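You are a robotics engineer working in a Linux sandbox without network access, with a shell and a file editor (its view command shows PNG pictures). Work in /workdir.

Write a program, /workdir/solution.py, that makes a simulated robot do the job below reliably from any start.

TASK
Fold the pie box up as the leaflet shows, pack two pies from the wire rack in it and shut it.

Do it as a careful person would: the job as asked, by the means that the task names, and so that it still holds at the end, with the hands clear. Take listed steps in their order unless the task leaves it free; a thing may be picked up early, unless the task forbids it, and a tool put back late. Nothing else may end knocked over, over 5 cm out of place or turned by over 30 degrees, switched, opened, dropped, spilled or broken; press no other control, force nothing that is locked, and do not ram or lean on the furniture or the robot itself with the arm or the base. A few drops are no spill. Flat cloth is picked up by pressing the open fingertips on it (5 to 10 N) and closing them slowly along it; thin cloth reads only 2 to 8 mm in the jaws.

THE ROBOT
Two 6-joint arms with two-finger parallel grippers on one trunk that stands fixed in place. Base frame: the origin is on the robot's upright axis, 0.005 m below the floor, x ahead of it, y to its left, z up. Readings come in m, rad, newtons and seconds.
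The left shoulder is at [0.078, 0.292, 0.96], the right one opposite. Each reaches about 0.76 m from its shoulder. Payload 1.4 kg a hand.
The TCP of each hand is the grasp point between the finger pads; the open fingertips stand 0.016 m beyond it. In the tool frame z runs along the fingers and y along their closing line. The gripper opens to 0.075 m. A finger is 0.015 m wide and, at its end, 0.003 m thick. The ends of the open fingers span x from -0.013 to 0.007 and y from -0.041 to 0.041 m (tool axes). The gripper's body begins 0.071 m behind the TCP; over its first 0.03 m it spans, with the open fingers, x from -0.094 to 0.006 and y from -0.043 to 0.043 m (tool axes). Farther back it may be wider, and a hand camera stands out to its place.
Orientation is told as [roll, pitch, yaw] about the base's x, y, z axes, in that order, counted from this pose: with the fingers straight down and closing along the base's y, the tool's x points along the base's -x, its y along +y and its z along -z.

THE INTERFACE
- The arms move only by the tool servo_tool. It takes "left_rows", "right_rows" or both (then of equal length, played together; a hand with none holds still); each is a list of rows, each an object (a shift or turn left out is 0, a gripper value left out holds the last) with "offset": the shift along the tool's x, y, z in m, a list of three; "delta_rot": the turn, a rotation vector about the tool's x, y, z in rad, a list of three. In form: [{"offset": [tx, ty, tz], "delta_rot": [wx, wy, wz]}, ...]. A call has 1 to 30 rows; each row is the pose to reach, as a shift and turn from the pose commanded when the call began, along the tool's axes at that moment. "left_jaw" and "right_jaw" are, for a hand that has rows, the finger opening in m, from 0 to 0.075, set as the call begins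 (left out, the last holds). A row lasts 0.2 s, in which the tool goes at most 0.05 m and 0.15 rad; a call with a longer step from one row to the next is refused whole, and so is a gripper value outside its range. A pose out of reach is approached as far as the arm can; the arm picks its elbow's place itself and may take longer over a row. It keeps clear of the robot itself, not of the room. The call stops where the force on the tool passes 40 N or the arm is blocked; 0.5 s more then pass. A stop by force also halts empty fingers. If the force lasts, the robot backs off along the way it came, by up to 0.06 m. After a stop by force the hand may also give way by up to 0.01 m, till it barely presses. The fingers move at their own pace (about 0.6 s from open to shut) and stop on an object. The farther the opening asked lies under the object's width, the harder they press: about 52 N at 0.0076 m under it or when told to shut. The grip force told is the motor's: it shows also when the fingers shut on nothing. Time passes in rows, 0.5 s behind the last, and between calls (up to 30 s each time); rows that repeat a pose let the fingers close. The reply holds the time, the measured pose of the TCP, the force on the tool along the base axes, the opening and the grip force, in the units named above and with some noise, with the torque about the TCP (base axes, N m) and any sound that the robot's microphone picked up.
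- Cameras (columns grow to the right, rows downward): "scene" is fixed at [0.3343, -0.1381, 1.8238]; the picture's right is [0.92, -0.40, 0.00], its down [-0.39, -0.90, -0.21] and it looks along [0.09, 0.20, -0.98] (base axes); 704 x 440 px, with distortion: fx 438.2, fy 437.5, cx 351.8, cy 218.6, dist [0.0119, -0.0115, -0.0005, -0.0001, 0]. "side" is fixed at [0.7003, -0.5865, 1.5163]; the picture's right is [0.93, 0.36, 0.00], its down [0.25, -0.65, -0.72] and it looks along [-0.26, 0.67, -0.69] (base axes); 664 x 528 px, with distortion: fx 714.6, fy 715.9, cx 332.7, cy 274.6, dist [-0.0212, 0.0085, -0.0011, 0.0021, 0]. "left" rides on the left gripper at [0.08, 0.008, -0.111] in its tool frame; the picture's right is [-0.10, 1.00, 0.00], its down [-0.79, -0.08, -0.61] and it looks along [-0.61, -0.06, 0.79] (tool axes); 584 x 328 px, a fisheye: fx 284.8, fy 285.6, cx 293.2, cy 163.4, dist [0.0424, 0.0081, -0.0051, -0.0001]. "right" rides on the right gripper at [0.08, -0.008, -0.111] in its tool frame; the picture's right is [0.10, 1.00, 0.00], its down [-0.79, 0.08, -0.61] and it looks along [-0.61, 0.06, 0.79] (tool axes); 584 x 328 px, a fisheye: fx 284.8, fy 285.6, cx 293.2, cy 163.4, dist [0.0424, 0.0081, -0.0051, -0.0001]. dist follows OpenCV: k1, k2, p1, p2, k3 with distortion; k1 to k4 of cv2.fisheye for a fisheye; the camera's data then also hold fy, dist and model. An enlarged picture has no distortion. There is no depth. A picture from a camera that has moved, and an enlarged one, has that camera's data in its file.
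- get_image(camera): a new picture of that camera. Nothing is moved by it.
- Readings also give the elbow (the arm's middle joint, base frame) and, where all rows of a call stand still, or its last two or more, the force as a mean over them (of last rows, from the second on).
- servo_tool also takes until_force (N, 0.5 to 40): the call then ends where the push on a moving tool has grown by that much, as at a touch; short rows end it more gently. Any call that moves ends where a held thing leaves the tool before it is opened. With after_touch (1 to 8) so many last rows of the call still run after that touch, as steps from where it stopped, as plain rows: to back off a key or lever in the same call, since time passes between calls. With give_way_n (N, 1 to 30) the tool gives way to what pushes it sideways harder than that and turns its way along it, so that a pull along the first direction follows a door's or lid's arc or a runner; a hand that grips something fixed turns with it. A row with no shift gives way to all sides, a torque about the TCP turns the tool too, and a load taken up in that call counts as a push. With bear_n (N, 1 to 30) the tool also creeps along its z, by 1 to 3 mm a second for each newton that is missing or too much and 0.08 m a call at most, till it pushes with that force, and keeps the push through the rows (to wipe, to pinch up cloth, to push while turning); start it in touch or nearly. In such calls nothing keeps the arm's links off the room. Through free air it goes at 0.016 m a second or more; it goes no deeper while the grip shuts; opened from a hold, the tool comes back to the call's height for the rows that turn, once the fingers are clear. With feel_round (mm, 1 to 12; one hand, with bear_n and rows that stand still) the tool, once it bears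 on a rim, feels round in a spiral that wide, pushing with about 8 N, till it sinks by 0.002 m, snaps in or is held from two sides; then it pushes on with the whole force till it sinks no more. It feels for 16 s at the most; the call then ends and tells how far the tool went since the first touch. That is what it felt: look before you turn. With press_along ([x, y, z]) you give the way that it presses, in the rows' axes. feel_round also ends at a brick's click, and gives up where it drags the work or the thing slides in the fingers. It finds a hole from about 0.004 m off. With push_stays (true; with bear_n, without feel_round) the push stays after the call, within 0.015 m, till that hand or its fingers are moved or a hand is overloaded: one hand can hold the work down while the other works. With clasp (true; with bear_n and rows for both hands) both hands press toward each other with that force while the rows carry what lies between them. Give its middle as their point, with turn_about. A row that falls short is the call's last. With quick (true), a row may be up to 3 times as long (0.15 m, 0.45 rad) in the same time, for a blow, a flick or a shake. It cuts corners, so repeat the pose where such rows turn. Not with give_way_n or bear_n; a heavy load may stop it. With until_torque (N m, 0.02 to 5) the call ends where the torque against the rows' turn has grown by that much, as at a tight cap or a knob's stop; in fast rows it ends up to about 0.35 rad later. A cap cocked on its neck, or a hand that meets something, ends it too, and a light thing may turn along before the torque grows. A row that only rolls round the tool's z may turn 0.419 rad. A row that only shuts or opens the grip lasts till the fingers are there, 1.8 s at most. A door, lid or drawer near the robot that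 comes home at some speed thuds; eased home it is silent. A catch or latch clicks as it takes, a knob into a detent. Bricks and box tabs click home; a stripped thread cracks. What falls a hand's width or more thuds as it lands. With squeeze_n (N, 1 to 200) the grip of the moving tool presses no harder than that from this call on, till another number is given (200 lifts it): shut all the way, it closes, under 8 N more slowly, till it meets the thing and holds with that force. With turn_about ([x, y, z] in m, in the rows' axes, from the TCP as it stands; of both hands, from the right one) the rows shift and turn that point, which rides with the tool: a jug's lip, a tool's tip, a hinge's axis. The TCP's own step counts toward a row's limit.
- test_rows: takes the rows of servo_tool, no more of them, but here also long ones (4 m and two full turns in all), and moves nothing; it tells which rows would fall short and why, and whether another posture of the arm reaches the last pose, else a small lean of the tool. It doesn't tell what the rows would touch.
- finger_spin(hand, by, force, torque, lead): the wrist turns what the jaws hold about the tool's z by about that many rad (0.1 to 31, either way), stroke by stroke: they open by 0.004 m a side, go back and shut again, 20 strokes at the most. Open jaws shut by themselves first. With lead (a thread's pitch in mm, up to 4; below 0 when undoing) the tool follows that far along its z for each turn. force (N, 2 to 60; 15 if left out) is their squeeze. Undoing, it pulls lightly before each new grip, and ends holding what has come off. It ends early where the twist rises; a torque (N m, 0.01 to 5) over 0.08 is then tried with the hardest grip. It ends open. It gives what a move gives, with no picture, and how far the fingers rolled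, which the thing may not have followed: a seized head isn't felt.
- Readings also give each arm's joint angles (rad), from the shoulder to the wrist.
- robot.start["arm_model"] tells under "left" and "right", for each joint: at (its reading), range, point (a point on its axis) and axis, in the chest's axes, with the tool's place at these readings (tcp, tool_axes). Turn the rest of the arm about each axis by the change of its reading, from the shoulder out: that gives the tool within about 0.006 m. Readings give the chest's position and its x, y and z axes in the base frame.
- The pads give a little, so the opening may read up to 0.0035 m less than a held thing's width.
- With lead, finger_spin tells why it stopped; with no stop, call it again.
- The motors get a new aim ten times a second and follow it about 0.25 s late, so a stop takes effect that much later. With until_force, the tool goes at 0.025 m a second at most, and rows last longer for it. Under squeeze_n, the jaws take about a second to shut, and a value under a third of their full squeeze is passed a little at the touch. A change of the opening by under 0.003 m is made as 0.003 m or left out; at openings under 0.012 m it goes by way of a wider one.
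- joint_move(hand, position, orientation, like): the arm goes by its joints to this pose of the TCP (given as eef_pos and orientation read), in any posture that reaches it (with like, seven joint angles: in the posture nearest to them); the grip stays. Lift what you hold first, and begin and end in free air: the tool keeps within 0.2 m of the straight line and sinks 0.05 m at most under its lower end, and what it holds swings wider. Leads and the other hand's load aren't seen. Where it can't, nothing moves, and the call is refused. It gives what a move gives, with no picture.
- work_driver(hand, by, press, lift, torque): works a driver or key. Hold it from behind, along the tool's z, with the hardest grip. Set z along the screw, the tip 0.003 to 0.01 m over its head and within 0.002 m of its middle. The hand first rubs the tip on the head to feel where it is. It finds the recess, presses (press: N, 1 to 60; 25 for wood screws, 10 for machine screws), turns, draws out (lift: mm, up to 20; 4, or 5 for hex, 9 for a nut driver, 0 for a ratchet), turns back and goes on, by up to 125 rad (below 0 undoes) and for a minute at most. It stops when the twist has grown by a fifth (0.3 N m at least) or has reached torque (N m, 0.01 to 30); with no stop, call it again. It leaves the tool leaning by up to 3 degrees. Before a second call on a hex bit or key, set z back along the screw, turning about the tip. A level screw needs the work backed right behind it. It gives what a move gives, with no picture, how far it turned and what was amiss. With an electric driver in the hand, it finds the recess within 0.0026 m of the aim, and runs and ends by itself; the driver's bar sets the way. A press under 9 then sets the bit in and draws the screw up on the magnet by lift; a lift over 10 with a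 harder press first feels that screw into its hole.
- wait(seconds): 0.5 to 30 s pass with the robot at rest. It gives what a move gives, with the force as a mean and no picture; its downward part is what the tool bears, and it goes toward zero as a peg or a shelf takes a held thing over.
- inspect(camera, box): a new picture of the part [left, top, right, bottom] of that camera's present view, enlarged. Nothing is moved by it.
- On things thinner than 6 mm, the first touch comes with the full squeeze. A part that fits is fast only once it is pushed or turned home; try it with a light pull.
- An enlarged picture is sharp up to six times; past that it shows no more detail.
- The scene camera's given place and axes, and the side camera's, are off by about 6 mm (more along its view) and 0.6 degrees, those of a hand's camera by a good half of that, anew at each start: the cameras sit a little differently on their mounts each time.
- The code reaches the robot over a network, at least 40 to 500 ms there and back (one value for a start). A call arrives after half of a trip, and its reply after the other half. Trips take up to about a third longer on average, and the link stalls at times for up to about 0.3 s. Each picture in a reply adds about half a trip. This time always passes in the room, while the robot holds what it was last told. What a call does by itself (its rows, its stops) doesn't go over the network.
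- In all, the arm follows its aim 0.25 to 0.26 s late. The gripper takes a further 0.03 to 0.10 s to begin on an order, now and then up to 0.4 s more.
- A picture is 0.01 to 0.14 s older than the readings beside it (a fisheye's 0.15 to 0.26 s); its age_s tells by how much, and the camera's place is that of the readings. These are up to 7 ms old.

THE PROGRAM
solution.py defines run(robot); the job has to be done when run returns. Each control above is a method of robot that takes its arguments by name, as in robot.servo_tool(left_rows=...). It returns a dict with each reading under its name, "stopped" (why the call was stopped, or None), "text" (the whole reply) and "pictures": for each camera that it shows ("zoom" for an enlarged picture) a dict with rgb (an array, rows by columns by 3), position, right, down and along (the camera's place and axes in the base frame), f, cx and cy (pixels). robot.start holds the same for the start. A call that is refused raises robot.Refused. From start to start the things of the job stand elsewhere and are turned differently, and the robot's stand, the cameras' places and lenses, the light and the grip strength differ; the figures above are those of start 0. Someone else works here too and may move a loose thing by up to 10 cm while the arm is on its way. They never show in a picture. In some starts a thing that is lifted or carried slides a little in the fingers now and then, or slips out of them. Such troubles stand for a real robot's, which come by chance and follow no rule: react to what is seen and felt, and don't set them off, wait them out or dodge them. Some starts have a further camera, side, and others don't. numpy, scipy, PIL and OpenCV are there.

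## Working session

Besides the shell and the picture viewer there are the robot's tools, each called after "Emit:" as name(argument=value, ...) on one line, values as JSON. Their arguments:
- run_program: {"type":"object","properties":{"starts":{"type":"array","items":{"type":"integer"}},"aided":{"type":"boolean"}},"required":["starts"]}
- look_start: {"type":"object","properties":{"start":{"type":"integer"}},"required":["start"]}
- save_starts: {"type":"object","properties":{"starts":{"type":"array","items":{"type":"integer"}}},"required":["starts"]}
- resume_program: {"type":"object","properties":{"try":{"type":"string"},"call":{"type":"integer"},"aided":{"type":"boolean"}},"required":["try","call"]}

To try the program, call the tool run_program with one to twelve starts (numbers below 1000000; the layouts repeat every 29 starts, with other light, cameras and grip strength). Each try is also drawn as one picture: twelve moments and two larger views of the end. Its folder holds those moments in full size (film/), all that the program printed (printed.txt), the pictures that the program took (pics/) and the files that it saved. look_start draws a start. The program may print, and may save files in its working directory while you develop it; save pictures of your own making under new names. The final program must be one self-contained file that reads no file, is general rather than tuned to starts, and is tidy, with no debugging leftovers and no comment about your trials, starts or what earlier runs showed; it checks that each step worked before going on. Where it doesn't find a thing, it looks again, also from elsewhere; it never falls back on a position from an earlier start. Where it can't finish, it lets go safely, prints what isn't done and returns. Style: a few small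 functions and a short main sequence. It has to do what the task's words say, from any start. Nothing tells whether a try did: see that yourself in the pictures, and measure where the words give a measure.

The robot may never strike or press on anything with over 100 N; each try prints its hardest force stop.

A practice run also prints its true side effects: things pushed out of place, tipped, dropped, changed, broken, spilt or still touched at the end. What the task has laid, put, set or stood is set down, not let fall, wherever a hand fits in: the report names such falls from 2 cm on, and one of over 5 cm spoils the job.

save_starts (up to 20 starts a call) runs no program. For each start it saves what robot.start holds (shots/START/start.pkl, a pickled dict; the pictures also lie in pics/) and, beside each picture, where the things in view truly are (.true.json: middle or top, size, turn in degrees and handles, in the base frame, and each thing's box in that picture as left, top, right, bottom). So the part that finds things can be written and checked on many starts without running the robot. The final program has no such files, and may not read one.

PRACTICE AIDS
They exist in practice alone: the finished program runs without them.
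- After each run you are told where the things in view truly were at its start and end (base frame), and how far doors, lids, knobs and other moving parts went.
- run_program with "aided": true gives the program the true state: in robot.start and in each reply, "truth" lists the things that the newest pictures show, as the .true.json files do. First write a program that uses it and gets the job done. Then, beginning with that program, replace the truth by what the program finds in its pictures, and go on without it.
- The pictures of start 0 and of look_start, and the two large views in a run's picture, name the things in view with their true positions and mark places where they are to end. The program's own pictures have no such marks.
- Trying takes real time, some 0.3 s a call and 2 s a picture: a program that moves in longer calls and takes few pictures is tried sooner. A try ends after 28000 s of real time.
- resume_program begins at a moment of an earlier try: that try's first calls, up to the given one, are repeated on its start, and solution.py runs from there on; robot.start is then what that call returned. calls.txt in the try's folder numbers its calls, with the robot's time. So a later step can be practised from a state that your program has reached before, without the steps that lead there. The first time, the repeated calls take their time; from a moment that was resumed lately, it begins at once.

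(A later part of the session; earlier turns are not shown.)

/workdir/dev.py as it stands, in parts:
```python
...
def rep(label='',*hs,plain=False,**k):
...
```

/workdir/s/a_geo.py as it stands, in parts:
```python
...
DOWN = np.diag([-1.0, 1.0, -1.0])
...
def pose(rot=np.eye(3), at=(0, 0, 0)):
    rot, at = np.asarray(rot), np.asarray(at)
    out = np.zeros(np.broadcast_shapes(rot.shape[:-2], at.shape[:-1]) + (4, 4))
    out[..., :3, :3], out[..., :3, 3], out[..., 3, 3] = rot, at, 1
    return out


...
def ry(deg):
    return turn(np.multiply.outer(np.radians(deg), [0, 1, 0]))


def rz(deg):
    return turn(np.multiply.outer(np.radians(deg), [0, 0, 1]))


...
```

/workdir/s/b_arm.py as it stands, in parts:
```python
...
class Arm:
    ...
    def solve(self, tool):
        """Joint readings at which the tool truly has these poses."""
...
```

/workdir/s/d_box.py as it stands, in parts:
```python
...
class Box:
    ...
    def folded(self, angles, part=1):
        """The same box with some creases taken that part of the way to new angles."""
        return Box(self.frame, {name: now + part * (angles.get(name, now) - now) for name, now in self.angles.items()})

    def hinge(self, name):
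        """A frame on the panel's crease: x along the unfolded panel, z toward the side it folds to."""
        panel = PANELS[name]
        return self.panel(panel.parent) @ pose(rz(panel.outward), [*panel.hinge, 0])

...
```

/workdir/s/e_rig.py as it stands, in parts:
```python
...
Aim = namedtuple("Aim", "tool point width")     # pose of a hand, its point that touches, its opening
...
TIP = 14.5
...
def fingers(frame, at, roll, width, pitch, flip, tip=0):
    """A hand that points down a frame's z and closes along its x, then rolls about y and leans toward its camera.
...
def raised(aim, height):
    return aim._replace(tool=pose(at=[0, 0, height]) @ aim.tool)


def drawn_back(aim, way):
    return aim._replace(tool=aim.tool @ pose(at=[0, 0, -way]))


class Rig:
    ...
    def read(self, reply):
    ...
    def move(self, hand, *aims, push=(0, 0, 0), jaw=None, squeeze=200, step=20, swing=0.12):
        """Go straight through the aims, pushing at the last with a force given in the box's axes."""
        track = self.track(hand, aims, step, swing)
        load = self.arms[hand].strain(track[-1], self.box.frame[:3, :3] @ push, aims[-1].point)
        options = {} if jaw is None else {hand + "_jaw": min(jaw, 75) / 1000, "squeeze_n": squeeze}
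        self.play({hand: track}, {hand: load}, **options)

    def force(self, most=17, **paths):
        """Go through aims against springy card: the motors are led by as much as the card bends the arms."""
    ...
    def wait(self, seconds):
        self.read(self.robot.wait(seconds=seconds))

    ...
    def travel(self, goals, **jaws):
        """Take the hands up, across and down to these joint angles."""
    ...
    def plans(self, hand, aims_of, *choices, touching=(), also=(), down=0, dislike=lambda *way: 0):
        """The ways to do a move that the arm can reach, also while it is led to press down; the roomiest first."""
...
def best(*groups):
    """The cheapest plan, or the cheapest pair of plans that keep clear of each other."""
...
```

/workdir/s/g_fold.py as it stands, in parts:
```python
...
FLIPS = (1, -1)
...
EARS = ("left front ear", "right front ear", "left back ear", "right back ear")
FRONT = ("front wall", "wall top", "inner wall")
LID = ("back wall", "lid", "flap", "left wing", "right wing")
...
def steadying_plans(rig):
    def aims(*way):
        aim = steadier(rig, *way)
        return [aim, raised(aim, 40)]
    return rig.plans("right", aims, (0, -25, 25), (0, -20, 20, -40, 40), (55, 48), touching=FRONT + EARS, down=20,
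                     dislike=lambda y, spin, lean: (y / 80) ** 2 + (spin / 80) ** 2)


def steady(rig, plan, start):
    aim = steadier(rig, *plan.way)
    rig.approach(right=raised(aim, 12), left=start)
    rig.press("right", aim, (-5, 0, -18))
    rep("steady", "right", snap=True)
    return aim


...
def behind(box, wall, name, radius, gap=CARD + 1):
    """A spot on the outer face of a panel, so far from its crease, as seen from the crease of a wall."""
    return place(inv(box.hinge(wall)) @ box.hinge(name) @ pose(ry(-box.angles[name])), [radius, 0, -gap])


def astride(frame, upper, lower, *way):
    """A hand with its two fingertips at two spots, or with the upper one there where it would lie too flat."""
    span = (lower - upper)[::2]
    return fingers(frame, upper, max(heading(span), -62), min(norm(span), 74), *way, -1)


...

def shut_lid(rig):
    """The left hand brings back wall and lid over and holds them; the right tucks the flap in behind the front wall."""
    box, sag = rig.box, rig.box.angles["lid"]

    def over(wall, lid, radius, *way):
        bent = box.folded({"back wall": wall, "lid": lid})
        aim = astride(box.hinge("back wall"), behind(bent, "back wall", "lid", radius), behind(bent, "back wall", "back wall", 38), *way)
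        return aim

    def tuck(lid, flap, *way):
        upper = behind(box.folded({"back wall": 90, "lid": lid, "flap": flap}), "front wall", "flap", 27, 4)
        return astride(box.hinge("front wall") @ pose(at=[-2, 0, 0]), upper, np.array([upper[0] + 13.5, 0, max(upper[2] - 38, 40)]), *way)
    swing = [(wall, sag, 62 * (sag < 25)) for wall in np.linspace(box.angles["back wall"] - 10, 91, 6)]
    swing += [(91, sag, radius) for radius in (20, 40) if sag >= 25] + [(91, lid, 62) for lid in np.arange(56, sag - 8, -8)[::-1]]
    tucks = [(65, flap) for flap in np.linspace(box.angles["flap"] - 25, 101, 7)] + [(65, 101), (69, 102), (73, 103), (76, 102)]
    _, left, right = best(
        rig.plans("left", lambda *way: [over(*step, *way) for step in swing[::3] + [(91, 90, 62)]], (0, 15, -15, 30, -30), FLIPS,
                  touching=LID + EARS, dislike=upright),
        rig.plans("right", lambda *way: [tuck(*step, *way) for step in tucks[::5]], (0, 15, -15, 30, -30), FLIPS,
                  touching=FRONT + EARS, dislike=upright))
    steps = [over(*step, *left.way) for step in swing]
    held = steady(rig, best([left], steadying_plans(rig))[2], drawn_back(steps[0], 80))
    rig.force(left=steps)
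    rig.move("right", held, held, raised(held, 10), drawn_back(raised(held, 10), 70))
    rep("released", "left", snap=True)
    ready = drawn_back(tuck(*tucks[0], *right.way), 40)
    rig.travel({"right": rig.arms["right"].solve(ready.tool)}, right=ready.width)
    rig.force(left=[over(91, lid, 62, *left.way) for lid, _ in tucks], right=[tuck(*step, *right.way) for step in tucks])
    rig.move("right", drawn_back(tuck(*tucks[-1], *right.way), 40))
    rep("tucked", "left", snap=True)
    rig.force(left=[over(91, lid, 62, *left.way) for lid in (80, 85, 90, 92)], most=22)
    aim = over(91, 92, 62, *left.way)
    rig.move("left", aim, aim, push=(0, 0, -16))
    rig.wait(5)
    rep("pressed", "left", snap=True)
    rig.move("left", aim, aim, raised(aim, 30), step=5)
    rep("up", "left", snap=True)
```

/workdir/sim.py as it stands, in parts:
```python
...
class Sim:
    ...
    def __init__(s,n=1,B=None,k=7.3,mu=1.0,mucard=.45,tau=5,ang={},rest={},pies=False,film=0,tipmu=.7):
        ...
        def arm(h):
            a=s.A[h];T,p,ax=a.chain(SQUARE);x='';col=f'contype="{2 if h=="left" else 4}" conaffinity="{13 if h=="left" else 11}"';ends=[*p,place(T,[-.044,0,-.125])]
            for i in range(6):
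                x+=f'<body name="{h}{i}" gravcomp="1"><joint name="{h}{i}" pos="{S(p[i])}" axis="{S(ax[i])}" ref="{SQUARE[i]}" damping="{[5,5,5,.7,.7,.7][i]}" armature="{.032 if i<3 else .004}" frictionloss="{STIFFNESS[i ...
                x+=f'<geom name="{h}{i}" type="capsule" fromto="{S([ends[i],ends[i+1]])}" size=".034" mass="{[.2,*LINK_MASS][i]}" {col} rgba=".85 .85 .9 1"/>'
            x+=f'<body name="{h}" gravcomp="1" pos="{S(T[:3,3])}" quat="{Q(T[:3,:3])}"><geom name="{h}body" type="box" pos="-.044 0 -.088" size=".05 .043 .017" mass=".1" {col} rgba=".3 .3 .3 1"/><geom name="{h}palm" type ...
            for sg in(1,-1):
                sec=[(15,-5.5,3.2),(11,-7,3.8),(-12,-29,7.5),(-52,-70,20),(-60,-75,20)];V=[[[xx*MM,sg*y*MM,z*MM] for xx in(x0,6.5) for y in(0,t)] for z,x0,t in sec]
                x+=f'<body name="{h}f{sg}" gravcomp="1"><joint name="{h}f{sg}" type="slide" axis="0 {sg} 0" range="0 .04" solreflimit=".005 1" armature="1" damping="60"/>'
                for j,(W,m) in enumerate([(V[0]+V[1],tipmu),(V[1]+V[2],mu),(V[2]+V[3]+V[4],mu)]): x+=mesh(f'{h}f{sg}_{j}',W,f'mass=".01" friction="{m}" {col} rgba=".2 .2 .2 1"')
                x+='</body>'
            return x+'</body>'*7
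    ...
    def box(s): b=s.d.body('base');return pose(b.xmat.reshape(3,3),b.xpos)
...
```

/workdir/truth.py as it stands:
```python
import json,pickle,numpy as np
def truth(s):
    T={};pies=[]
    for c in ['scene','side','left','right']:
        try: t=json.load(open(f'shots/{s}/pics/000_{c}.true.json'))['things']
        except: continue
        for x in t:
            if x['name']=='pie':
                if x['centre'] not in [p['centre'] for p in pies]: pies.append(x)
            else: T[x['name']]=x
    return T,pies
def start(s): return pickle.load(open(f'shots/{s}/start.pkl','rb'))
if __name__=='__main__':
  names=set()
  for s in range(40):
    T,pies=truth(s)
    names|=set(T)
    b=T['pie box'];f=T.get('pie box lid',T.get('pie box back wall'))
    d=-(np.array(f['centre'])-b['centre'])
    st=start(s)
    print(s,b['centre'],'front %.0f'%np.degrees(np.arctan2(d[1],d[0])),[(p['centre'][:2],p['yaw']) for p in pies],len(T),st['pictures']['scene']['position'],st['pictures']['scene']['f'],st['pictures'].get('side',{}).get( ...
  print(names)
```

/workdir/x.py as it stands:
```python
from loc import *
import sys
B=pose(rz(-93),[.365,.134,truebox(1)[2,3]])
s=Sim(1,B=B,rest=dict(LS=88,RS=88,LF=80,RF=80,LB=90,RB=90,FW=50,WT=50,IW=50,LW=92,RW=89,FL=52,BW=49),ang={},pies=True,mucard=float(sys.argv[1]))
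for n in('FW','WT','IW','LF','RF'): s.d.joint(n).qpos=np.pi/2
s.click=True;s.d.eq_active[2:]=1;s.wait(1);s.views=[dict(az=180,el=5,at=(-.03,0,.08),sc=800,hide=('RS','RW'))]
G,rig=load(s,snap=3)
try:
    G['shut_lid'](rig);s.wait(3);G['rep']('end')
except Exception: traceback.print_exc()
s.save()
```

View /workdir/v/s.jpg

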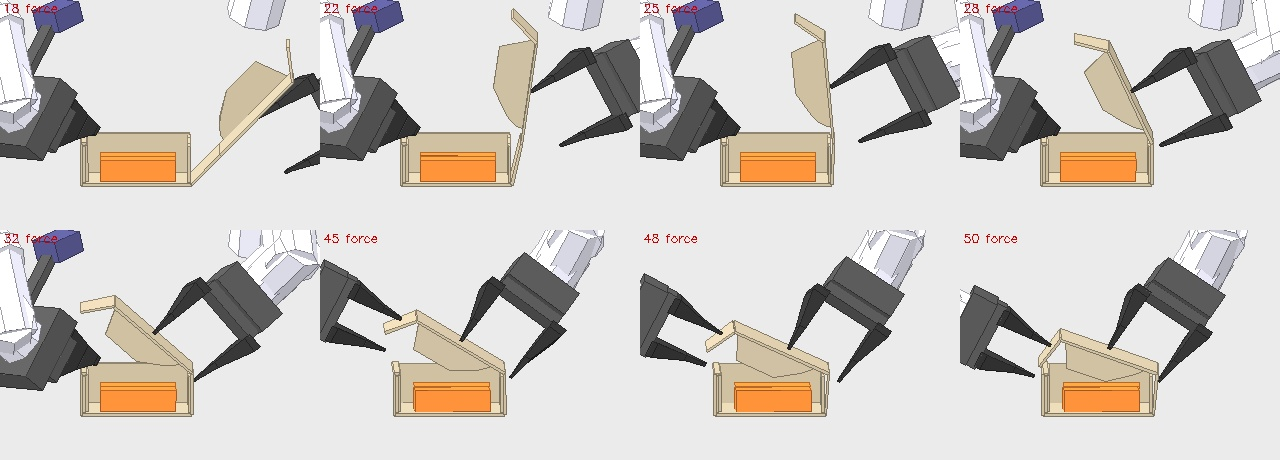

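```bash
cd /workdir && python3 - <<'E'
s=open('s/g_fold.py').read()
a=s.index('    def tuck(');b=s.index('    swing = [')
s=s[:a]+'''    def tuck(lid, flap, *way):
        x, _, z = behind(box.folded({"back wall": 90, "lid": lid, "flap": flap}), "front wall", "flap", 43, 7)
        return fingers(box.hinge("front wall"), (x, 0, max(z - 15, 58)), np.interp(flap, [55, 100], [-5, -20]), 0, *way)
'''+s[b:]
s=s.replace('''[(65, flap) for flap in np.linspace(box.angles["flap"] - 25, 101, 7)] + [(65, 101), (69, 102), (73, 103), (76, 102)]''','''[(60, flap) for flap in np.linspace(box.angles["flap"], 103, 6)] + [(lid, 103) for lid in (60, 60, 63, 66, 69, 72, 75, 75)]''')
s=s.replace('''    ready = drawn_back(tuck(*tucks[0], *right.way), 40)
''','''    ready = tuck(*tucks[0], *right.way)
    ready.tool[:3, 3] += box.frame[:3, :3] @ [28, 0, 5]
''')
s=s.replace('''    rig.move("right", drawn_back(tuck(*tucks[-1], *right.way), 40))
''','''    rig.move("right", ready)
''')
s=s.replace("np.arange(56, sag - 8, -8)","np.arange(56, sag + 6, -8)")
open('s/g_fold.py','w').write(s)
E
python3 x.py .45 | sed 's/[A-Z]*:[lr]f-*1 5[0-9]//g; s/WT:rf-*1 [0-9]*//g' | tail -n +15
```

```text
Traceback (most recent call last):
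  File "/workdir/x.py", line 9, in <module>
    G['shut_lid'](rig);s.wait(3);G['rep']('end')
    ~~~~~~~~~~~~~^^^^^
  File "sol", line 895, in shut_lid
  File "sol", line 463, in force
  File "sol", line 444, in track
Trouble: out of reach
```

View /workdir/v/s.jpg

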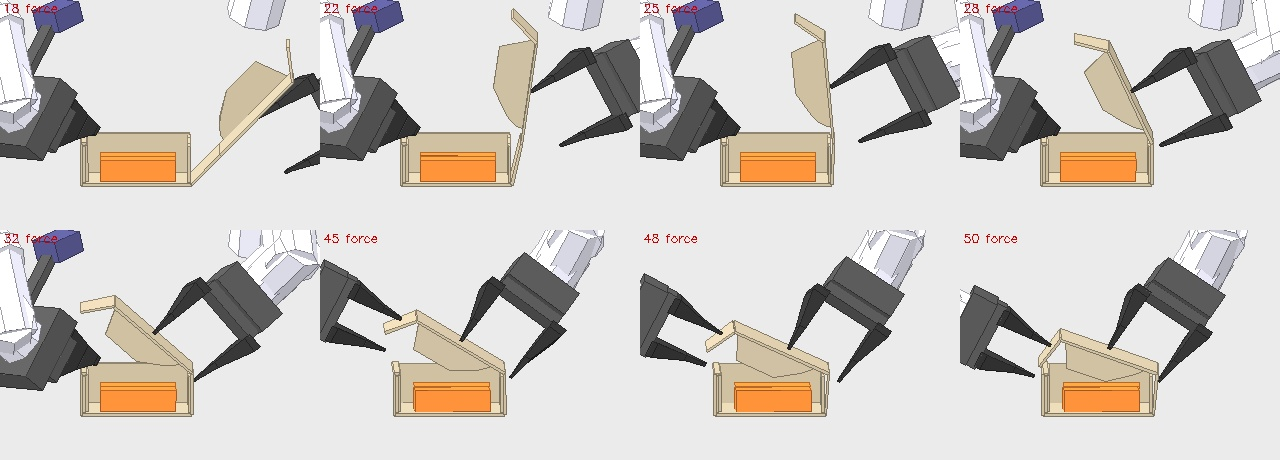

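```bash
cd /workdir && python3 - <<'E'
s=open('s/g_fold.py').read()
s=s.replace("lambda *way: [over(*step, *way) for step in swing[::3] + [(91, 90, 62)]]","lambda *way: [drawn_back(over(*swing[0], *way), 70)] + [over(*step, *way) for step in swing[::3] + [(91, 90, 62)]]")
s=s.replace("drawn_back(steps[0], 80)","drawn_back(steps[0], 70)").replace('box.angles["back wall"] - 10, 91, 6','box.angles["back wall"] - 6, 91, 6')
open('s/g_fold.py','w').write(s)
E
rm v/s.jpg; python3 x.py .45 | sed 's/[A-Z]*:[lr]f-*1 5[0-9]//g; s/WT:rf-*1 [0-9]*//g' | sed 3,14d
```

```text
plan 1.20 [('l', 0.56, (15, 1)), ('r', 0.0, (0, -1))]
plan 1.01 [('l', 0.56, (15, 1)), ('r', 0.27, (0, 40, 55))]
force t29 [0 0 0] 0/0 |LID48 |e[0 1 1] w74 | BW:LB 3 BW:RB 3 LID:lf-1 5
force t31 [0 0 0] 0/0 |LID56 |e[0 0 1] w74 | BW:LB 2 BW:RB 2 LID:lf-1 5
released t33 [8 -1 0] 1/0 |LID52 |e[6 -1 4] w74 |BW:LB 2 BW:RB 2 LID:lf-1 4
force t42 [10 -1 0] 1/0 |BW88 LID57 FL55 |e[5 -1 5] w74 |e[5 3 -1] w-0 |LID:lf-1 6 FL:rf1 2
force t42 [10 0 0] 1/0 |BW83 LID64 |e[1 0 3] w74 |e[4 4 -2] w-0 |LID:lf-1 6 FL:rf1 3
force t43 [10 0 0] 1/0 |FL63 |e[1 0 3] w74 |e[5 3 -1] w-0 |LID:lf-1 10 FL:rf1 5 LW:LB 2 RW:RB 1
force t44 [10 0 0] -0/0 |FL69 |e[0 0 2] w74 |e[5 1 -1] w-0 |LID:lf-1 8 FL:rf1 5
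force t45 [10 0 0] -1/0 |FL75 |e[-2 1 2] w74 |e[6 -2 -3] w-0 |pie-0.031:base 3 LID:lf-1 11 FL:rf1 6
force t48 [10 2 0] -1/0 |FL86 |e[-2 3 2] w74 |e[6 0 -5] w-0 |pie-0.031:base 2 LID:lf-1 14 FL:rf1 9 RW:RB 1Traceback (most recent call last):
  File "/workdir/x.py", line 9, in <module>
    G['shut_lid'](rig);s.wait(3);G['rep']('end')
    ~~~~~~~~~~~~~^^^^^
  File "sol", line 901, in shut_lid
  File "sol", line 461, in force
Trouble: the card is jammed
```

View /workdir/v/s.jpg

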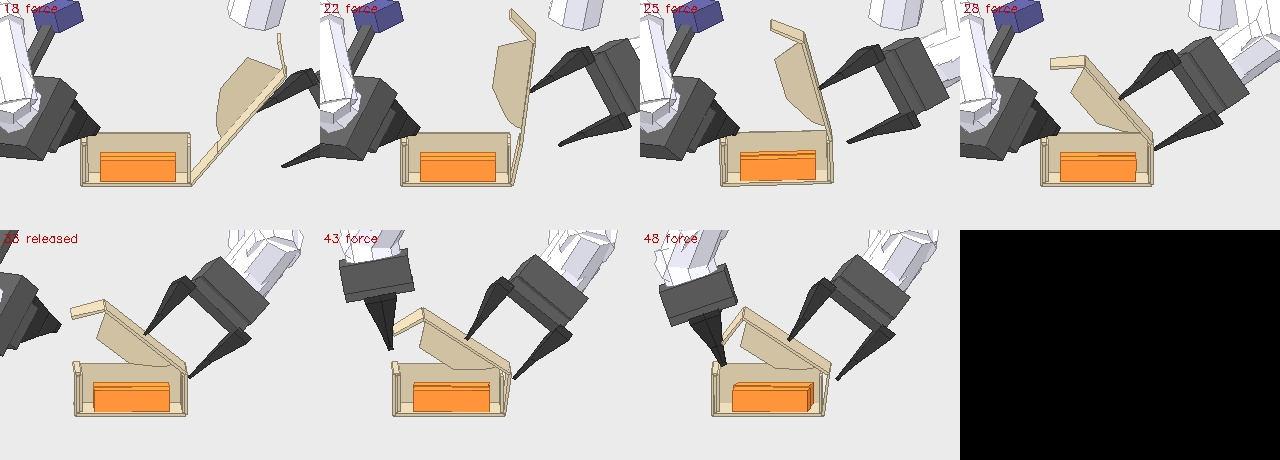

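```bash
cd /workdir && sed -i 's/right=\[tuck(\*step, \*right.way) for step in tucks\])/right=[tuck(*step, *right.way) for step in tucks], most=27)/' s/g_fold.py; for m in .45 .9; do python3 x.py $m | sed 's/[A-Z]*:[lr]f-*1 5[0-9]//g; s/pie[^ ]* [0-9]*//g' | sed 1,16d; done
```

```text
released t33 [8 -1 0] 1/0 |LID52 |e[6 -1 4] w74 |BW:LB 2 BW:RB 2 LID:lf-1 4
force t42 [10 -1 0] 1/0 |BW88 LID57 FL55 |e[5 -1 5] w74 |e[5 3 -1] w-0 |LID:lf-1 6 FL:rf1 2
force t42 [10 0 0] 1/0 |BW83 LID64 |e[1 0 3] w74 |e[4 4 -2] w-0 |LID:lf-1 6 FL:rf1 3
force t43 [10 0 0] 1/0 |FL63 |e[1 0 3] w74 |e[5 3 -1] w-0 |LID:lf-1 10 FL:rf1 5 LW:LB 2 RW:RB 1
force t44 [10 0 0] -0/0 |FL69 |e[0 0 2] w74 |e[5 1 -1] w-0 |LID:lf-1 8 FL:rf1 5
force t45 [10 0 0] -1/0 |FL75 |e[-2 1 2] w74 |e[6 -2 -3] w-0 | LID:lf-1 11 FL:rf1 6
force t48 [10 2 0] -1/0 |FL86 |e[-2 3 2] w74 |e[6 0 -5] w-0 | LID:lf-1 14 FL:rf1 9 RW:RB 1
force t49 [11 2 0] -1/0 | |e[-2 4 2] w74 |e[5 1 -5] w-0 | LID:lf-1 15 FL:rf1 9
force t50 [12 2 0] -1/0 |FL90 |e[-1 3 2] w74 |e[5 0 -5] w-0 |LID:lf-1 18 FL:rf1 10
force t52 [18 1 0] -3/0 |BW81 FL100 |e[3 4 5] w74 |e[3 -3 -3] w-0 |LID:lf-1 22 FL:rf1 12 LW:LB 2 RW:RB 2
released t33 [1 0 1] 0/1 | |e[2 0 3] w74 |BW:LB 2 BW:RB 2 LID:lf-1 4
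force t41 [2 0 0] 0/0 |LID59 |e[2 0 1] w74 |e[3 2 2] w-0 |BW:LB 2 BW:RB 2 LID:lf-1 5
force t42 [2 0 0] 0/0 |FL60 |e[2 0 1] w74 |e[4 2 2] w-0 |LID:lf-1 4 FL:rf1 1
force t42 [2 0 0] 0/0 |FL66 |e[2 0 1] w74 |e[4 2 0] w-0 |  LID:lf-1 3 FL:rf1 2
force t43 [2 0 0] -0/0 |LID62 FL74 |e[1 0 0] w74 |e[4 2 -1] w-0 |LID:lf-1 3 FL:rf1 3
force t44 [2 0 0] -0/0 |BW86 LID66 FL79 |e[-1 0 0] w74 |e[3 2 -1] w-0 | LID:lf-1 4 FL:rf1 4
force t45 [2 0 0] -0/0 |FL83 |e[-2 0 0] w74 |e[5 1 -4] w-0 |LID:lf-1 5 FL:rf1 5
force t46 [2 0 0] -0/0 | |e[-2 0 0] w74 |e[5 1 -4] w-0 |LID:lf-1 6 FL:rf1 5
force t47 [2 0 0] -0/0 | |e[-2 0 0] w74 |e[4 1 -4] w-0 |LID:lf-1 6 FL:rf1 6
force t48 [2 0 0] -0/0 |BW88 FL87 |e[0 0 2] w74 |e[5 1 -3] w-0 |LID:lf-1 9 FL:rf1 7
force t51 [2 0 0] -0/0 |BW90 LID62 |e[1 0 4] w74 |e[7 0 -5] w-0 |BW:LB 3 BW:RB 3 LID:lf-1 19 FL:rf1 11
force t53 [4 1 0] -0/0 |FL89 |e[4 1 7] w71 |e[8 1 -4] w-0 | BW:LB 6 BW:RB 6 LID:lf-1 32 FL:rf1 17Traceback (most recent call last):
  File "/workdir/x.py", line 9, in <module>
    G['shut_lid'](rig);s.wait(3);G['rep']('end')
    ~~~~~~~~~~~~~^^^^^
  File "sol", line 901, in shut_lid
  File "sol", line 461, in force
Trouble: the card is jammed
Traceback (most recent call last):
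  File "/workdir/x.py", line 9, in <module>
    G['shut_lid'](rig);s.wait(3);G['rep']('end')
    ~~~~~~~~~~~~~^^^^^
  File "sol", line 901, in shut_lid
  File "sol", line 461, in force
Trouble: the card is jammed
```

```bash
cd /workdir && python3 - <<'E'
s=open('s/g_fold.py').read()
s=s.replace("np.interp(flap, [55, 100], [-5, -20])","np.interp(lid + flap, [140, 168, 178], [10, -8, -20])")
s=s.replace('''[(60, flap) for flap in np.linspace(box.angles["flap"], 103, 6)] + [(lid, 103) for lid in (60, 60, 63, 66, 69, 72, 75, 75)]''','''[(63, flap) for flap in np.linspace(box.angles["flap"], 103, 6)] + [(lid, 103) for lid in (63, 63, 66, 69, 72, 75, 75)]''')
open('s/g_fold.py','w').write(s)
E
for m in .45 .9; do python3 x.py $m | sed 's/[A-Z]*:[lr]f-*1 5[0-9]//g; s/pie[^ ]* [0-9]*//g' | sed 1,16d; done
```

```text
released t33 [8 -1 0] 1/0 |LID52 |e[6 -1 4] w74 |BW:LB 2 BW:RB 2 LID:lf-1 4
force t48 [10 -25 0] -27/0 |BW78 LID61 FL77 |e[-3 11 6] w74 |e[4 -5 -7] w-0 |LID:lf-1 3
force t51 [13 -21 0] -33/0 |BW76 FL84 |e[0 18 9] w74 |e[3 -4 -4] w-0 |LID:lf-1 40 rpalm:FL 6 FL:rf-1 23
force t54 [14 -31 0] -37/0 |FL108 |e[5 9 8] w75 |e[-3 -8 -5] w-0 |LID:lf-1 23 rbody:FL 11 rpalm:FL 8 FL:rf-1 2 LW:LB 6 RW:RB 3
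released t33 [1 0 1] 0/1 | |e[2 0 3] w74 |BW:LB 2 BW:RB 2 LID:lf-1 4
force t48 [1 0 0] -1/0 |BW88 LID64 FL58 |e[0 0 2] w74 |e[9 -3 -5] w-0 |LID:lf-1 3 rpalm:FL 2 FL:rf-1 2
force t50 [-2 0 0] -4/0 |BW84 LID71 FL60 |e[-4 2 1] w75 |e[-2 -3 -2] w-0 |BW:lf1 6 LID:lf-1 8 rpalm:LID 7 LW:LB 1 RW:RB 1
force t51 [-2 0 0] -5/0 | |e[-5 3 0] w72 |e[3 -4 4] w-0 |BW:lf1 15 LID:lf-1 9 rpalm:LID 14 FL:rf-1 1 LW:LB 2 RW:RB 2
force t54 [-3 1 0] -5/0 |LID74 |e[-6 4 -4] w72 |e[8 -4 0] w-0 |BW:lf1 7 LID:lf-1 4 rpalm:LID 17 FL:rf-1 3 LW:LB 5 RW:RB 5
force t56 [-5 3 9] -5/8 |LID82 FL65 |e[-10 5 -5] w73 |e[4 -2 -4] w-0 |FW:FL 3 BW:lf1 16 rpalm:LID 20 FL:rf-1 5 LW:LB 4 RW:RB 4
force t59 [-6 2 10] -6/8 |BW89 LID78 FL72 |e[-8 6 -3] w73 |e[8 -2 -5] w-0 |FW:FL 8 BW:lf1 22 LID:lf-1 4 rpalm:LID 20 FL:rf-1 8Traceback (most recent call last):
  File "/workdir/x.py", line 9, in <module>
    G['shut_lid'](rig);s.wait(3);G['rep']('end')
    ~~~~~~~~~~~~~^^^^^
  File "sol", line 901, in shut_lid
  File "sol", line 461, in force
Trouble: the card is jammed
Traceback (most recent call last):
  File "/workdir/x.py", line 9, in <module>
    G['shut_lid'](rig);s.wait(3);G['rep']('end')
    ~~~~~~~~~~~~~^^^^^
  File "sol", line 901, in shut_lid
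  File "sol", line 461, in force
Trouble: the card is jammed
```

```bash
cd /workdir && python3 - <<'E'
s=open('s/g_fold.py').read()
a=s.index('    def tuck(');b=s.index('    swing = [')
s=s[:a]+'''    def tuck(lid, flap, spin):
        x, _, z = behind(box.folded({"back wall": 90, "lid": lid, "flap": flap}), "front wall", "flap", 43)
        lean, point = np.interp(lid + flap, [140, 166, 178], [18, 33, 50]), np.array([-6, 0, TIP])
        return Aim(box.hinge("front wall") @ pose(rz(180 + spin) @ DOWN @ ry(-lean), (x, 0, max(z - 12, 63))) @ pose(at=-point), point, 0)
'''+s[b:]
s=s.replace('''for step in tucks[::5]], (0, 15, -15, 30, -30), FLIPS,''','''for step in tucks[::6]], (0, 15, 30),''')
open('s/g_fold.py','w').write(s)
s=open('sim.py').read()
s=s.replace("(-12,-29,7.5)","(-12,-21,7.5)")
open('sim.py','w').write(s)
E
for m in .45 .9; do python3 x.py $m | sed 's/[A-Z]*:[lr]f-*1 5[0-9]//g; s/pie[^ ]* [0-9]*//g' | sed 2,16d; done
```

```text
plan 1.16 [('l', 0.56, (15, 1)), ('r', 0.0, (0,))]
released t33 [12 -1 0] 1/0 |LID50 |e[8 -2 6] w74 |LID:lf-1 3
force t46 [16 1 0] 1/0 |BW86 LID57 FL63 |e[0 3 5] w74 |e[7 0 -2] w-0 |LID:lf-1 15 FL:rf1 7
force t47 [17 2 0] 1/0 |BW81 LID64 FL71 |e[-2 4 4] w74 |e[6 1 -4] w-0 |LID:lf-1 10 FL:rf1 5
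force t48 [19 1 0] -0/0 |FL82 |e[-1 4 4] w74 |e[6 -1 -3] w-0 |LID:lf-1 16 FL:rf1 8 LW:LB 2 RW:RB 2
force t48 [21 1 0] -1/0 |FL92 |e[1 4 3] w74 |e[6 -3 -2] w-0 |LID:lf-1 12 FL:rf-1 7 LW:LB 2
force t51 [25 -1 0] -3/0 |FL103 |e[3 3 4] w75 |e[4 -6 -2] w-0 |LID:lf-1 19 FL:rf-1 9 LW:LB 3 RW:RB 3
force t54 [27 -1 0] -4/0 |BW79 FL110 |e[4 4 6] w72 |e[3 -6 -1] w-0 |LID:lf-1 23 FL:rf-1 9 LW:LB 9 RW:RB 6
plan 1.16 [('l', 0.56, (15, 1)), ('r', 0.0, (0,))]
released t33 [4 0 1] -0/1 | |e[4 1 4] w74 |BW:LB 2 BW:RB 2 LID:lf-1 4
force t44 [4 0 0] -0/0 |LID60 FL54 |e[3 1 3] w74 |e[4 2 2] w-0 |BW:LB 4 BW:RB 4 LID:lf-1 7
force t45 [4 0 0] -0/0 |FL63 |e[3 1 2] w74 |e[5 1 0] w-0 |LID:lf-1 4
force t46 [4 0 0] -0/0 |LID64 FL69 |e[2 1 1] w74 |e[6 2 -1] w-0 |LID:lf-1 4 FL:rf1 2
force t47 [4 0 0] -0/0 |BW85 LID68 FL73 |e[-1 0 0] w74 |e[7 2 -2] w-0 |LID:lf-1 5 FL:rf1 2 FL:rf-1 1
force t50 [4 0 0] -0/0 |FL81 |e[-2 0 1] w74 |e[6 1 -4] w-0 |LID:lf-1 9 FL:rf1 4 FL:rf-1 3
force t52 [4 0 0] -1/0 |BW87 LID63 FL93 |e[0 0 3] w74 |e[5 1 -3] w-0 |WT:rf-1 4 LID:lf-1 12 FL:rf1 4 FL:rf-1 5
force t53 [4 -1 0] -1/0 |FL96 |e[1 0 3] w74 |e[4 0 -3] w-0 |LID:lf-1 16 FL:rf1 3 FL:rf-1 7
force t54 [5 -1 0] -1/0 |LID61 FL98 |e[2 0 3] w74 |e[4 -1 -3] w-0 |LID:lf-1 18 FL:rf-1 11
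force t55 [6 -2 0] -2/0 |BW90 |e[3 0 6] w74 |e[4 -2 -3] w-0 |LID:lf-1 22 FL:rf-1 12Traceback (most recent call last):
  File "/workdir/x.py", line 9, in <module>
    G['shut_lid'](rig);s.wait(3);G['rep']('end')
    ~~~~~~~~~~~~~^^^^^
  File "sol", line 902, in shut_lid
  File "sol", line 461, in force
Trouble: the card is jammed
Traceback (most recent call last):
  File "/workdir/x.py", line 9, in <module>
    G['shut_lid'](rig);s.wait(3);G['rep']('end')
    ~~~~~~~~~~~~~^^^^^
  File "sol", line 902, in shut_lid
  File "sol", line 461, in force
Trouble: the card is jammed
```

```bash
cd /workdir && python3 - <<'E'
s=open('s/g_fold.py').read()
a=s.index('    def tuck(');b=s.index('    swing = [')
s=s[:a]+'''    def tuck(lid, flap, *way):
        spot = behind(box.folded({"back wall": 90, "lid": lid, "flap": flap}), "front wall", "flap", 32)
        return fingers(box.hinge("front wall"), spot, np.interp(flap, [50, 100], [-25, -50]), 0, *way)
'''+s[b:]
s=s.replace('''for step in tucks[::6]], (0, 15, 30),''','''for step in tucks[::6]], (0, 15, -15, 30, -30), FLIPS,''')
s=s.replace('''    ready = tuck(*tucks[0], *right.way)
    ready.tool[:3, 3] += box.frame[:3, :3] @ [28, 0, 5]
''','''    rig.force(left=[over(91, 63, 62, *left.way)] * 4)
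    ready = drawn_back(tuck(*tucks[0], *right.way), 30)
''')
s=s.replace('''(63, 63, 66, 69, 72, 75, 75)''','''(63, 63, 63, 66, 69, 72, 74, 74)''').replace("103, 6)","103, 8)")
s=s.replace('''    rig.move("right", ready)
''','''    rig.move("right", drawn_back(tuck(*tucks[-1], *right.way), 40), step=8)
''')
open('s/g_fold.py','w').write(s)
E
for m in .45 .9; do python3 x.py $m | sed 's/[A-Z]*:[lr]f-*1 5[0-9]//g; s/pie[^ ]* [0-9]*//g' | sed 2,16d; done
```

```text
plan 0.69 [('l', 0.56, (15, 1)), ('r', 0.0, (0, -1))]
released t33 [12 -1 0] 1/0 |LID50 |e[8 -2 6] w74 |LID:lf-1 3
force t35 [14 -1 0] 1/0 |LID56 |e[3 0 2] w74 |LID:lf-1 5
force t36 [15 -1 0] 1/0 | |e[0 1 1] w74 |  LID:lf-1 5
force t36 [15 -1 0] 1/0 | |e[-2 1 0] w74 | LID:lf-1 5
force t37 [15 -1 0] 1/0 | |e[-2 1 0] w74 |  LID:lf-1 5
force t46 [15 0 0] 1/0 |BW86 LID63 FL64 |e[-5 2 -2] w74 |e[5 2 5] w-0 |LID:lf-1 5 FL:rf1 3
force t47 [15 0 0] 1/0 |BW83 LID68 FL70 |e[-5 1 -3] w74 |e[4 2 -1] w-0 |LID:lf-1 3 FL:rf1 4
force t48 [12 -1 0] 1/0 |FL74 |e[-2 0 -2] w74 |e[3 1 0] w-0 |LID:lf-1 4 FL:rf1 4
force t49 [9 -1 0] 0/0 |FL77 |e[0 -1 0] w74 |e[4 0 -2] w-0 |LID:lf-1 5 FL:rf1 5
force t50 [4 -2 0] 0/0 |LID70 FL82 |e[1 -2 1] w74 |e[2 -1 -6] w-0 |BW:lf1 3 LID:lf-1 3 FL:rf1 6 LW:LB 3
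force t50 [4 -2 0] 0/0 | |e[0 -2 0] w74 |e[4 -1 -5] w-0 |BW:lf1 2 LID:lf-1 7 FL:rf1 6
force t51 [3 -2 0] -0/0 |FL87 |e[0 -2 0] w74 |e[4 -1 -5] w-0 |BW:lf1 2 LID:lf-1 8 FL:rf1 7
force t52 [2 -1 0] -0/0 |FL92 |e[-1 -1 0] w74 |e[4 -1 -5] w-0 |BW:lf1 4 LID:lf-1 8 FL:rf1 8 LW:LB 4
force t53 [1 0 0] -0/0 | |e[-2 0 0] w74 |e[3 0 -4] w-0 |BW:lf1 2 LID:lf-1 9 FL:rf1 8
force t54 [0 0 0] -0/0 | |e[-2 1 0] w74 |e[3 1 -3] w-0 |  BW:lf1 2 LID:lf-1 10 FL:rf1 9
force t55 [0 1 0] -0/0 | |e[-2 1 0] w74 |e[2 1 -3] w-0 |BW:lf1 5 LID:lf-1 11 FL:rf1 9
force t56 [0 1 0] -0/0 |LID73 |e[-3 2 0] w72 |e[2 0 0] w-0 |  BW:lf1 5 LID:lf-1 11 FL:rf1 9
force t57 [1 1 0] -0/0 |LID76 FL96 |e[-2 2 -1] w71 |e[1 0 -2] w-0 |BW:lf1 4 LID:lf-1 11 FL:rf1 10
force t58 [1 1 0] -0/0 |BW85 LID79 |e[-2 2 -1] w71 |e[0 0 -2] w-0 |BW:lf1 4 LID:lf-1 9 FL:rf1 10 LW:LB 2
force t59 [1 1 0] -0/0 |FL98 |e[-2 2 -1] w71 |e[0 0 -1] w-0 |BW:lf1 2 LID:lf-1 11 FL:rf1 10
force t59 [1 1 0] -0/0 | |e[-1 2 -1] w71 |e[0 0 -1] w-0 |BW:lf1 2 LID:lf-1 11 FL:rf1 10
tucked t61 [14 -1 0] -1/0 |BW90 LID69 FL55 |e[15 1 6] w71 |  BW:lf1 3
force t63 [13 0 0] -1/0 |BW86 LID81 |e[6 0 2] w71 |LID:lf-1 5
force t64 [11 1 0] -1/0 |LID86 FL50 |e[2 2 2] w68 |LID:lf-1 6
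force t65 [8 3 0] -1/0 |BW90 FL44 |e[2 4 5] w68 |  WT:FL 7 BW:LB 6 BW:RB 6 LID:lf-1 21
force t68 [3 8 0] 0/0 |LID88 FL5 |e[-3 8 4] w67 |LID:lf-1 8
pressed t74 [-3 14 0] 2/0 |BW87 LID91 FL2 |e[-12 14 6] w67 |  WT:FL 11 LID:lf-1 26
up t76 [-3 13 0] 2/0 |LID79 FL21 |e[-3 3 2] w68 |
end t79 [-4 13 0] 2/0 |BW84 LID73 FL13 |LID:lf-1 2
plan 0.69 [('l', 0.56, (15, 1)), ('r', 0.0, (0, -1))]
released t33 [4 0 1] -0/1 | |e[4 1 4] w74 |BW:LB 2 BW:RB 2 LID:lf-1 4
force t34 [4 0 0] -0/0 |LID61 |e[3 2 2] w74 |BW:LB 2 BW:RB 2 LID:lf-1 4
force t35 [4 0 0] -0/0 | |e[3 1 2] w74 |BW:LB 3 BW:RB 3 LID:lf-1 4
force t36 [4 0 0] -0/0 | |e[3 0 2] w74 |BW:LB 2 BW:RB 2 LID:lf-1 4
force t36 [4 0 0] -0/0 | |e[3 1 2] w74 |LID:lf-1 4
force t45 [4 0 0] -0/0 |FL54 |e[2 1 2] w74 |e[-1 2 3] w-0 |LID:lf-1 4
force t46 [4 0 0] -0/0 |BW88 LID65 FL57 |e[0 1 0] w74 |e[1 2 2] w-0 |LID:lf-1 4
force t47 [4 0 0] -0/0 |BW86 LID68 FL60 |e[-2 0 -1] w74 |e[1 3 2] w-0 |LID:lf-1 2 FL:rf1 2
force t48 [4 0 0] -0/0 |BW84 LID71 FL63 |e[-3 0 -1] w74 |e[1 2 2] w-0 |LID:lf-1 2 FL:rf1 2
force t49 [3 0 0] -0/0 |FL72 |e[-3 -5 -2] w74 |e[2 2 -1] w-0 |LID:lf-1 2 FL:rf1 4 LW:LB 2 RW:RB 2
force t50 [2 0 0] -1/0 |FL77 |e[-1 -5 -2] w74 |e[4 1 -4] w-0 |LID:lf-1 3 FL:rf1 4
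force t50 [2 0 0] -1/0 |FL83 |e[-1 -5 -1] w74 |e[5 1 -4] w-0 |LID:lf-1 2 FL:rf1 7 LW:LB 3 RW:RB 3
force t51 [1 0 0] -1/0 |FL90 |e[-1 -5 -2] w74 |e[5 1 -4] w-0 |BW:lf1 3 LID:lf-1 3 FL:rf1 8 LW:LB 3 RW:RB 3
force t52 [1 0 0] -1/0 | |e[-1 -5 -1] w74 |e[4 1 -4] w-0 |LID:lf-1 7 FL:rf1 8 LW:LB 2 RW:RB 2
force t53 [1 0 0] -1/0 | |e[-1 -4 -1] w74 |e[3 1 -4] w-0 |LID:lf-1 8 FL:rf1 8
force t54 [1 0 0] -1/0 |FL94 |e[-1 -3 -1] w74 |e[2 1 -4] w-0 |BW:lf1 4 LID:lf-1 7 FL:rf1 8
force t55 [1 0 0] -1/0 |LID73 |e[-2 -2 -1] w72 |e[2 1 -3] w-0 |BW:lf1 10 LID:lf-1 9 FL:rf1 9 LW:LB 2 RW:RB 2
force t56 [1 0 0] -1/0 |LID77 |e[-1 -1 -2] w71 |e[3 1 -7] w-0 |BW:lf1 6 LID:lf-1 12 FL:rf1 9
force t57 [1 0 0] -1/0 |BW86 FL98 |e[-1 1 -1] w71 |e[2 1 -4] w-0 |BW:lf1 5 LID:lf-1 13 FL:rf1 10
force t58 [1 0 0] -1/0 |FL100 |e[-1 1 0] w71 |e[1 2 -1] w-0 |LID:lf-1 14 FL:rf1 10
force t59 [1 0 0] -1/0 | |e[0 1 1] w71 |e[1 2 0] w-0 |LID:lf-1 12 FL:rf1 10
tucked t60 [8 6 0] -2/0 |BW90 LID68 FL55 |e[9 13 7] w71 |  BW:lf1 7 LID:lf-1 6
force t63 [9 6 0] -2/0 |BW86 LID80 |e[5 13 5] w71 |LID:lf-1 5
force t66 [9 5 0] -2/0 |LID85 FL51 |e[-1 5 3] w68 |LID:lf-1 6
force t67 [9 5 0] -2/0 |BW90 FL45 |e[1 4 5] w68 |WT:FL 6 BW:LB 2 BW:RB 2 LID:lf-1 18
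force t69 [9 5 0] -2/0 |FL24 |e[1 4 5] w68 |WT:FL 10 IW:LF 1 IW:RF 1 BW:LB 3 BW:RB 3 LID:lf-1 29
pressed t75 [9 5 0] -2/0 |BW87 LID92 FL1 |e[-2 3 4] w68 | WT:FL 11 IW:LF 2 IW:RF 2 LID:lf-1 27 LW:LB 1
up t77 [8 5 0] -2/0 |LID79 FL20 |e[-2 3 2] w68 |
end t80 [6 6 0] -2/0 | |
```

```bash
cd /workdir && python3 - <<'E'
s=open('s/g_fold.py').read()
a=s.index('def shut_lid')
s=s[:a]+'''def shut_lid(rig):
    """The left hand brings back wall and lid over and holds them; the right tucks the flap in behind the front wall."""
    box, sag = rig.box, rig.box.angles["lid"]
    swing = [(wall, sag, 62 * (sag < 25)) for wall in np.linspace(box.angles["back wall"] - 6, 91, 6)]
    swing += [(91, sag, radius) for radius in (20, 40) if sag >= 25] + [(91, lid, 62) for lid in np.arange(56, sag + 6, -8)[::-1]]
    tuck = [(63, flap) for flap in np.linspace(box.angles["flap"], 104, 7)] + [(lid, 104) for lid in (63, 63, 66, 69, 72, 74)]
    leave = [(76, 2), (78, 4), (80, 7), (81, 10), (82, 14), (83, 20), (84, 30)]

    def pushers(steps, *way):
        bent = [(box.folded({"back wall": wall, "lid": lid}), radius) for wall, lid, radius in steps]
        return [astride(box.hinge("back wall"), behind(one, "back wall", "lid", radius), behind(one, "back wall", "back wall", 38, 0), *way)
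                for one, radius in bent]

    def tuckers(*way):
        spots = [behind(box.folded({"back wall": 90, "lid": lid, "flap": flap}), "front wall", "flap", 32) for lid, flap in tuck]
        spots += [spots[-1] + [away, 0, 2 + away / 2] for _, away in leave]
        return [fingers(box.hinge("front wall"), spot, max(-25 - 4 * i, -50), 0, *way) for i, spot in enumerate(spots)]
    _, left, right = best(
        rig.plans("left", lambda *way: [drawn_back(*pushers(swing[:1], *way), 70), *pushers(swing[::3] + [(91, 90, 62)], *way)],
                  (0, 15, -15, 30, -30), FLIPS, touching=LID + EARS, dislike=upright),
        rig.plans("right", lambda *way: tuckers(*way)[::6], (0, 15, -15, 30, -30), FLIPS, touching=FRONT + EARS, dislike=upright))

    def holding(lids):
        return pushers([(91, lid, 62) for lid in lids], *left.way)
    steps, tucks = pushers(swing, *left.way), tuckers(*right.way)
    held = steady(rig, best([left], steadying_plans(rig))[2], drawn_back(steps[0], 70))
    rig.force(left=steps)
    rig.move("right", held, held, raised(held, 10), drawn_back(raised(held, 10), 70))
    rep("released", "left", snap=True)
    rig.force(left=holding([60, 63, 63]))
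    rig.travel({"right": rig.arms["right"].solve(drawn_back(tucks[0], 30).tool)})
    rig.force(left=holding([lid for lid, _ in tuck + leave]), right=tucks, most=27)
    rep("tucked", "left", snap=True)
    *steps, shut = holding([87, 90, 92, 92])
    rig.force(left=steps, most=27)
    rig.move("left", shut, shut, push=(0, 0, -20))
    rig.wait(5)
    rep("pressed", "left", snap=True)
    rig.move("left", shut, shut, raised(shut, 30), step=5)
    rep("up", "left", snap=True)
'''
open('s/g_fold.py','w').write(s)
E
for m in .45 .9; do python3 x.py $m | sed 's/[A-Z]*:[lr]f-*1 5[0-9]//g; s/pie[^ ]* [0-9]*//g' | tail -16; done
```

```text
force t56 [16 2 0] -0/0 |BW84 LID73 FL122 |e[2 3 3] w68 |e[0 2 0] w-0 |  LID:lf-1 11 FL:rf1 7 LW:LB 2
force t57 [13 2 0] -1/0 |LID75 FL119 |e[1 3 2] w68 |e[0 1 -1] w-0 |LID:lf-1 12 FL:rf1 7 LW:LB 1
force t57 [12 1 0] -2/0 |FL111 |e[0 2 2] w68 |e[2 -4 -3] w-0 |LID:lf-1 12 FL:rf1 7
force t59 [8 3 0] -1/0 |LID81 FL102 |e[-2 5 1] w68 |e[2 -5 -3] w-0 |LID:lf-1 15 FL:rf1 8 LW:LB 4
force t62 [3 5 0] 0/0 |BW86 LID85 FL91 |e[-5 5 -1] w68 |e[-4 0 6] w-0 |IW:FL 3 LID:lf-1 12 FL:rf1 4
force t64 [4 3 0] 0/0 | |e[0 0 -1] w68 |e[-5 1 5] w-0 |IW:FL 3 BW:lf1 3 LID:lf-1 8 FL:rf1 3
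force t66 [10 -8 0] 1/0 |LID91 FL88 |e[1 -17 -6] w68 |e[-1 1 5] w-0 |IW:FL 2 LID:lf-1 3 LW:LB 2
force t69 [9 -1 0] 1/0 |LID85 FL91 |e[-4 8 2] w68 |e[1 -1 -3] w-0 |IW:FL 3 LW:LB 2
force t72 [12 -2 0] 1/0 | |e[2 5 4] w68 |e[0 0 0] w-0 |IW:FL 3 LID:lf-1 5
tucked t72 [12 -2 0] 1/0 | |e[2 5 4] w68 |IW:FL 3 LID:lf-1 5
force t73 [12 -2 0] 1/0 |LID91 FL88 |e[5 4 -1] w65 |IW:FL 3 LID:lf-1 5 LW:LB 2
force t74 [12 -3 0] 1/0 |LID95 FL84 |e[3 1 -2] w65 |IW:FL 2 LID:lf-1 4 LW:LB 3
force t75 [11 -4 0] 1/0 | |e[0 -2 0] w65 | IW:FL 2 LID:lf-1 5
pressed t81 [1 13 0] 5/0 | |e[-10 13 1] w65 |LID:lf-1 8
up t83 [0 11 0] 5/0 |LID78 FL93 |e[-3 3 2] w65 |IW:FL 2 LW:LB 2
end t86 [1 11 0] 5/0 |BW84 LID72 FL70 |LID:lf-1 1
force t57 [9 3 0] 1/0 |LID76 |e[2 3 1] w71 |e[-1 0 1] w-0 |LID:lf-1 14 FL:rf1 9 LW:LB 3
force t57 [9 3 0] 0/0 |FL117 |e[3 3 2] w68 |e[-2 0 3] w-0 |BW:lf1 4 LID:lf-1 13 FL:rf1 9 LW:LB 2 RW:RB 2
force t58 [9 3 0] 0/0 |LID78 FL110 |e[3 3 3] w68 |e[1 0 -2] w-0 |LID:lf-1 14 FL:rf1 8 LW:LB 3 RW:RB 2
force t59 [9 3 0] 0/0 |FL104 |e[2 3 3] w68 |e[1 -2 -3] w-0 |LID:lf-1 13 FL:rf1 9 LW:LB 2 RW:RB 2
force t60 [9 3 0] 0/0 |LID81 FL96 |e[2 4 3] w68 |e[3 -4 -3] w-0 |LID:lf-1 12 FL:rf1 8 LW:LB 3 RW:RB 3
force t61 [9 3 0] 0/0 |FL93 |e[2 4 3] w68 |e[-1 -5 2] w-0 |LID:lf-1 14 FL:rf1 9 LW:LB 3 RW:RB 3
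force t64 [8 3 0] 0/0 |BW87 LID88 FL89 |e[1 4 -2] w68 |e[-21 14 31] w-0 |IW:FL 5 LID:lf-1 11 LW:LB 2
force t65 [8 3 0] 0/0 |LID90 |e[-2 3 -4] w68 |e[-3 0 5] w-0 |IW:FL 5 LID:lf-1 11 LW:LB 3 RW:RB 2
force t66 [8 3 0] 0/0 |FL87 |e[-5 2 -4] w68 |e[0 1 -5] w-0 |IW:FL 4 LID:lf-1 10 LW:LB 2
tucked t66 [8 3 0] 0/0 | |e[-5 2 -4] w68 |IW:FL 4 LID:lf-1 10 LW:LB 2
force t67 [8 3 0] 0/0 |LID95 FL83 |e[-5 1 -4] w65 |IW:FL 4 IW:RF 1 LID:LB 7 LID:RB 2 LID:lf-1 11
force t68 [8 3 0] 0/0 | |e[-5 0 -2] w65 |base:FL 4 LID:LB 3 LID:lf-1 13
force t68 [8 3 0] 0/0 |BW90 FL86 |e[-3 0 0] w65 |base:FL 5 LID:lf-1 15
pressed t75 [8 3 0] 0/0 |BW88 FL83 LB94 |e[-6 0 0] w65 |base:FL 17  LID:lf-1 40
up t77 [8 3 0] 0/0 |LB90 |e[-2 3 2] w65 |IW:FL 2
end t80 [8 3 0] 0/0 | |IW:FL 2
```

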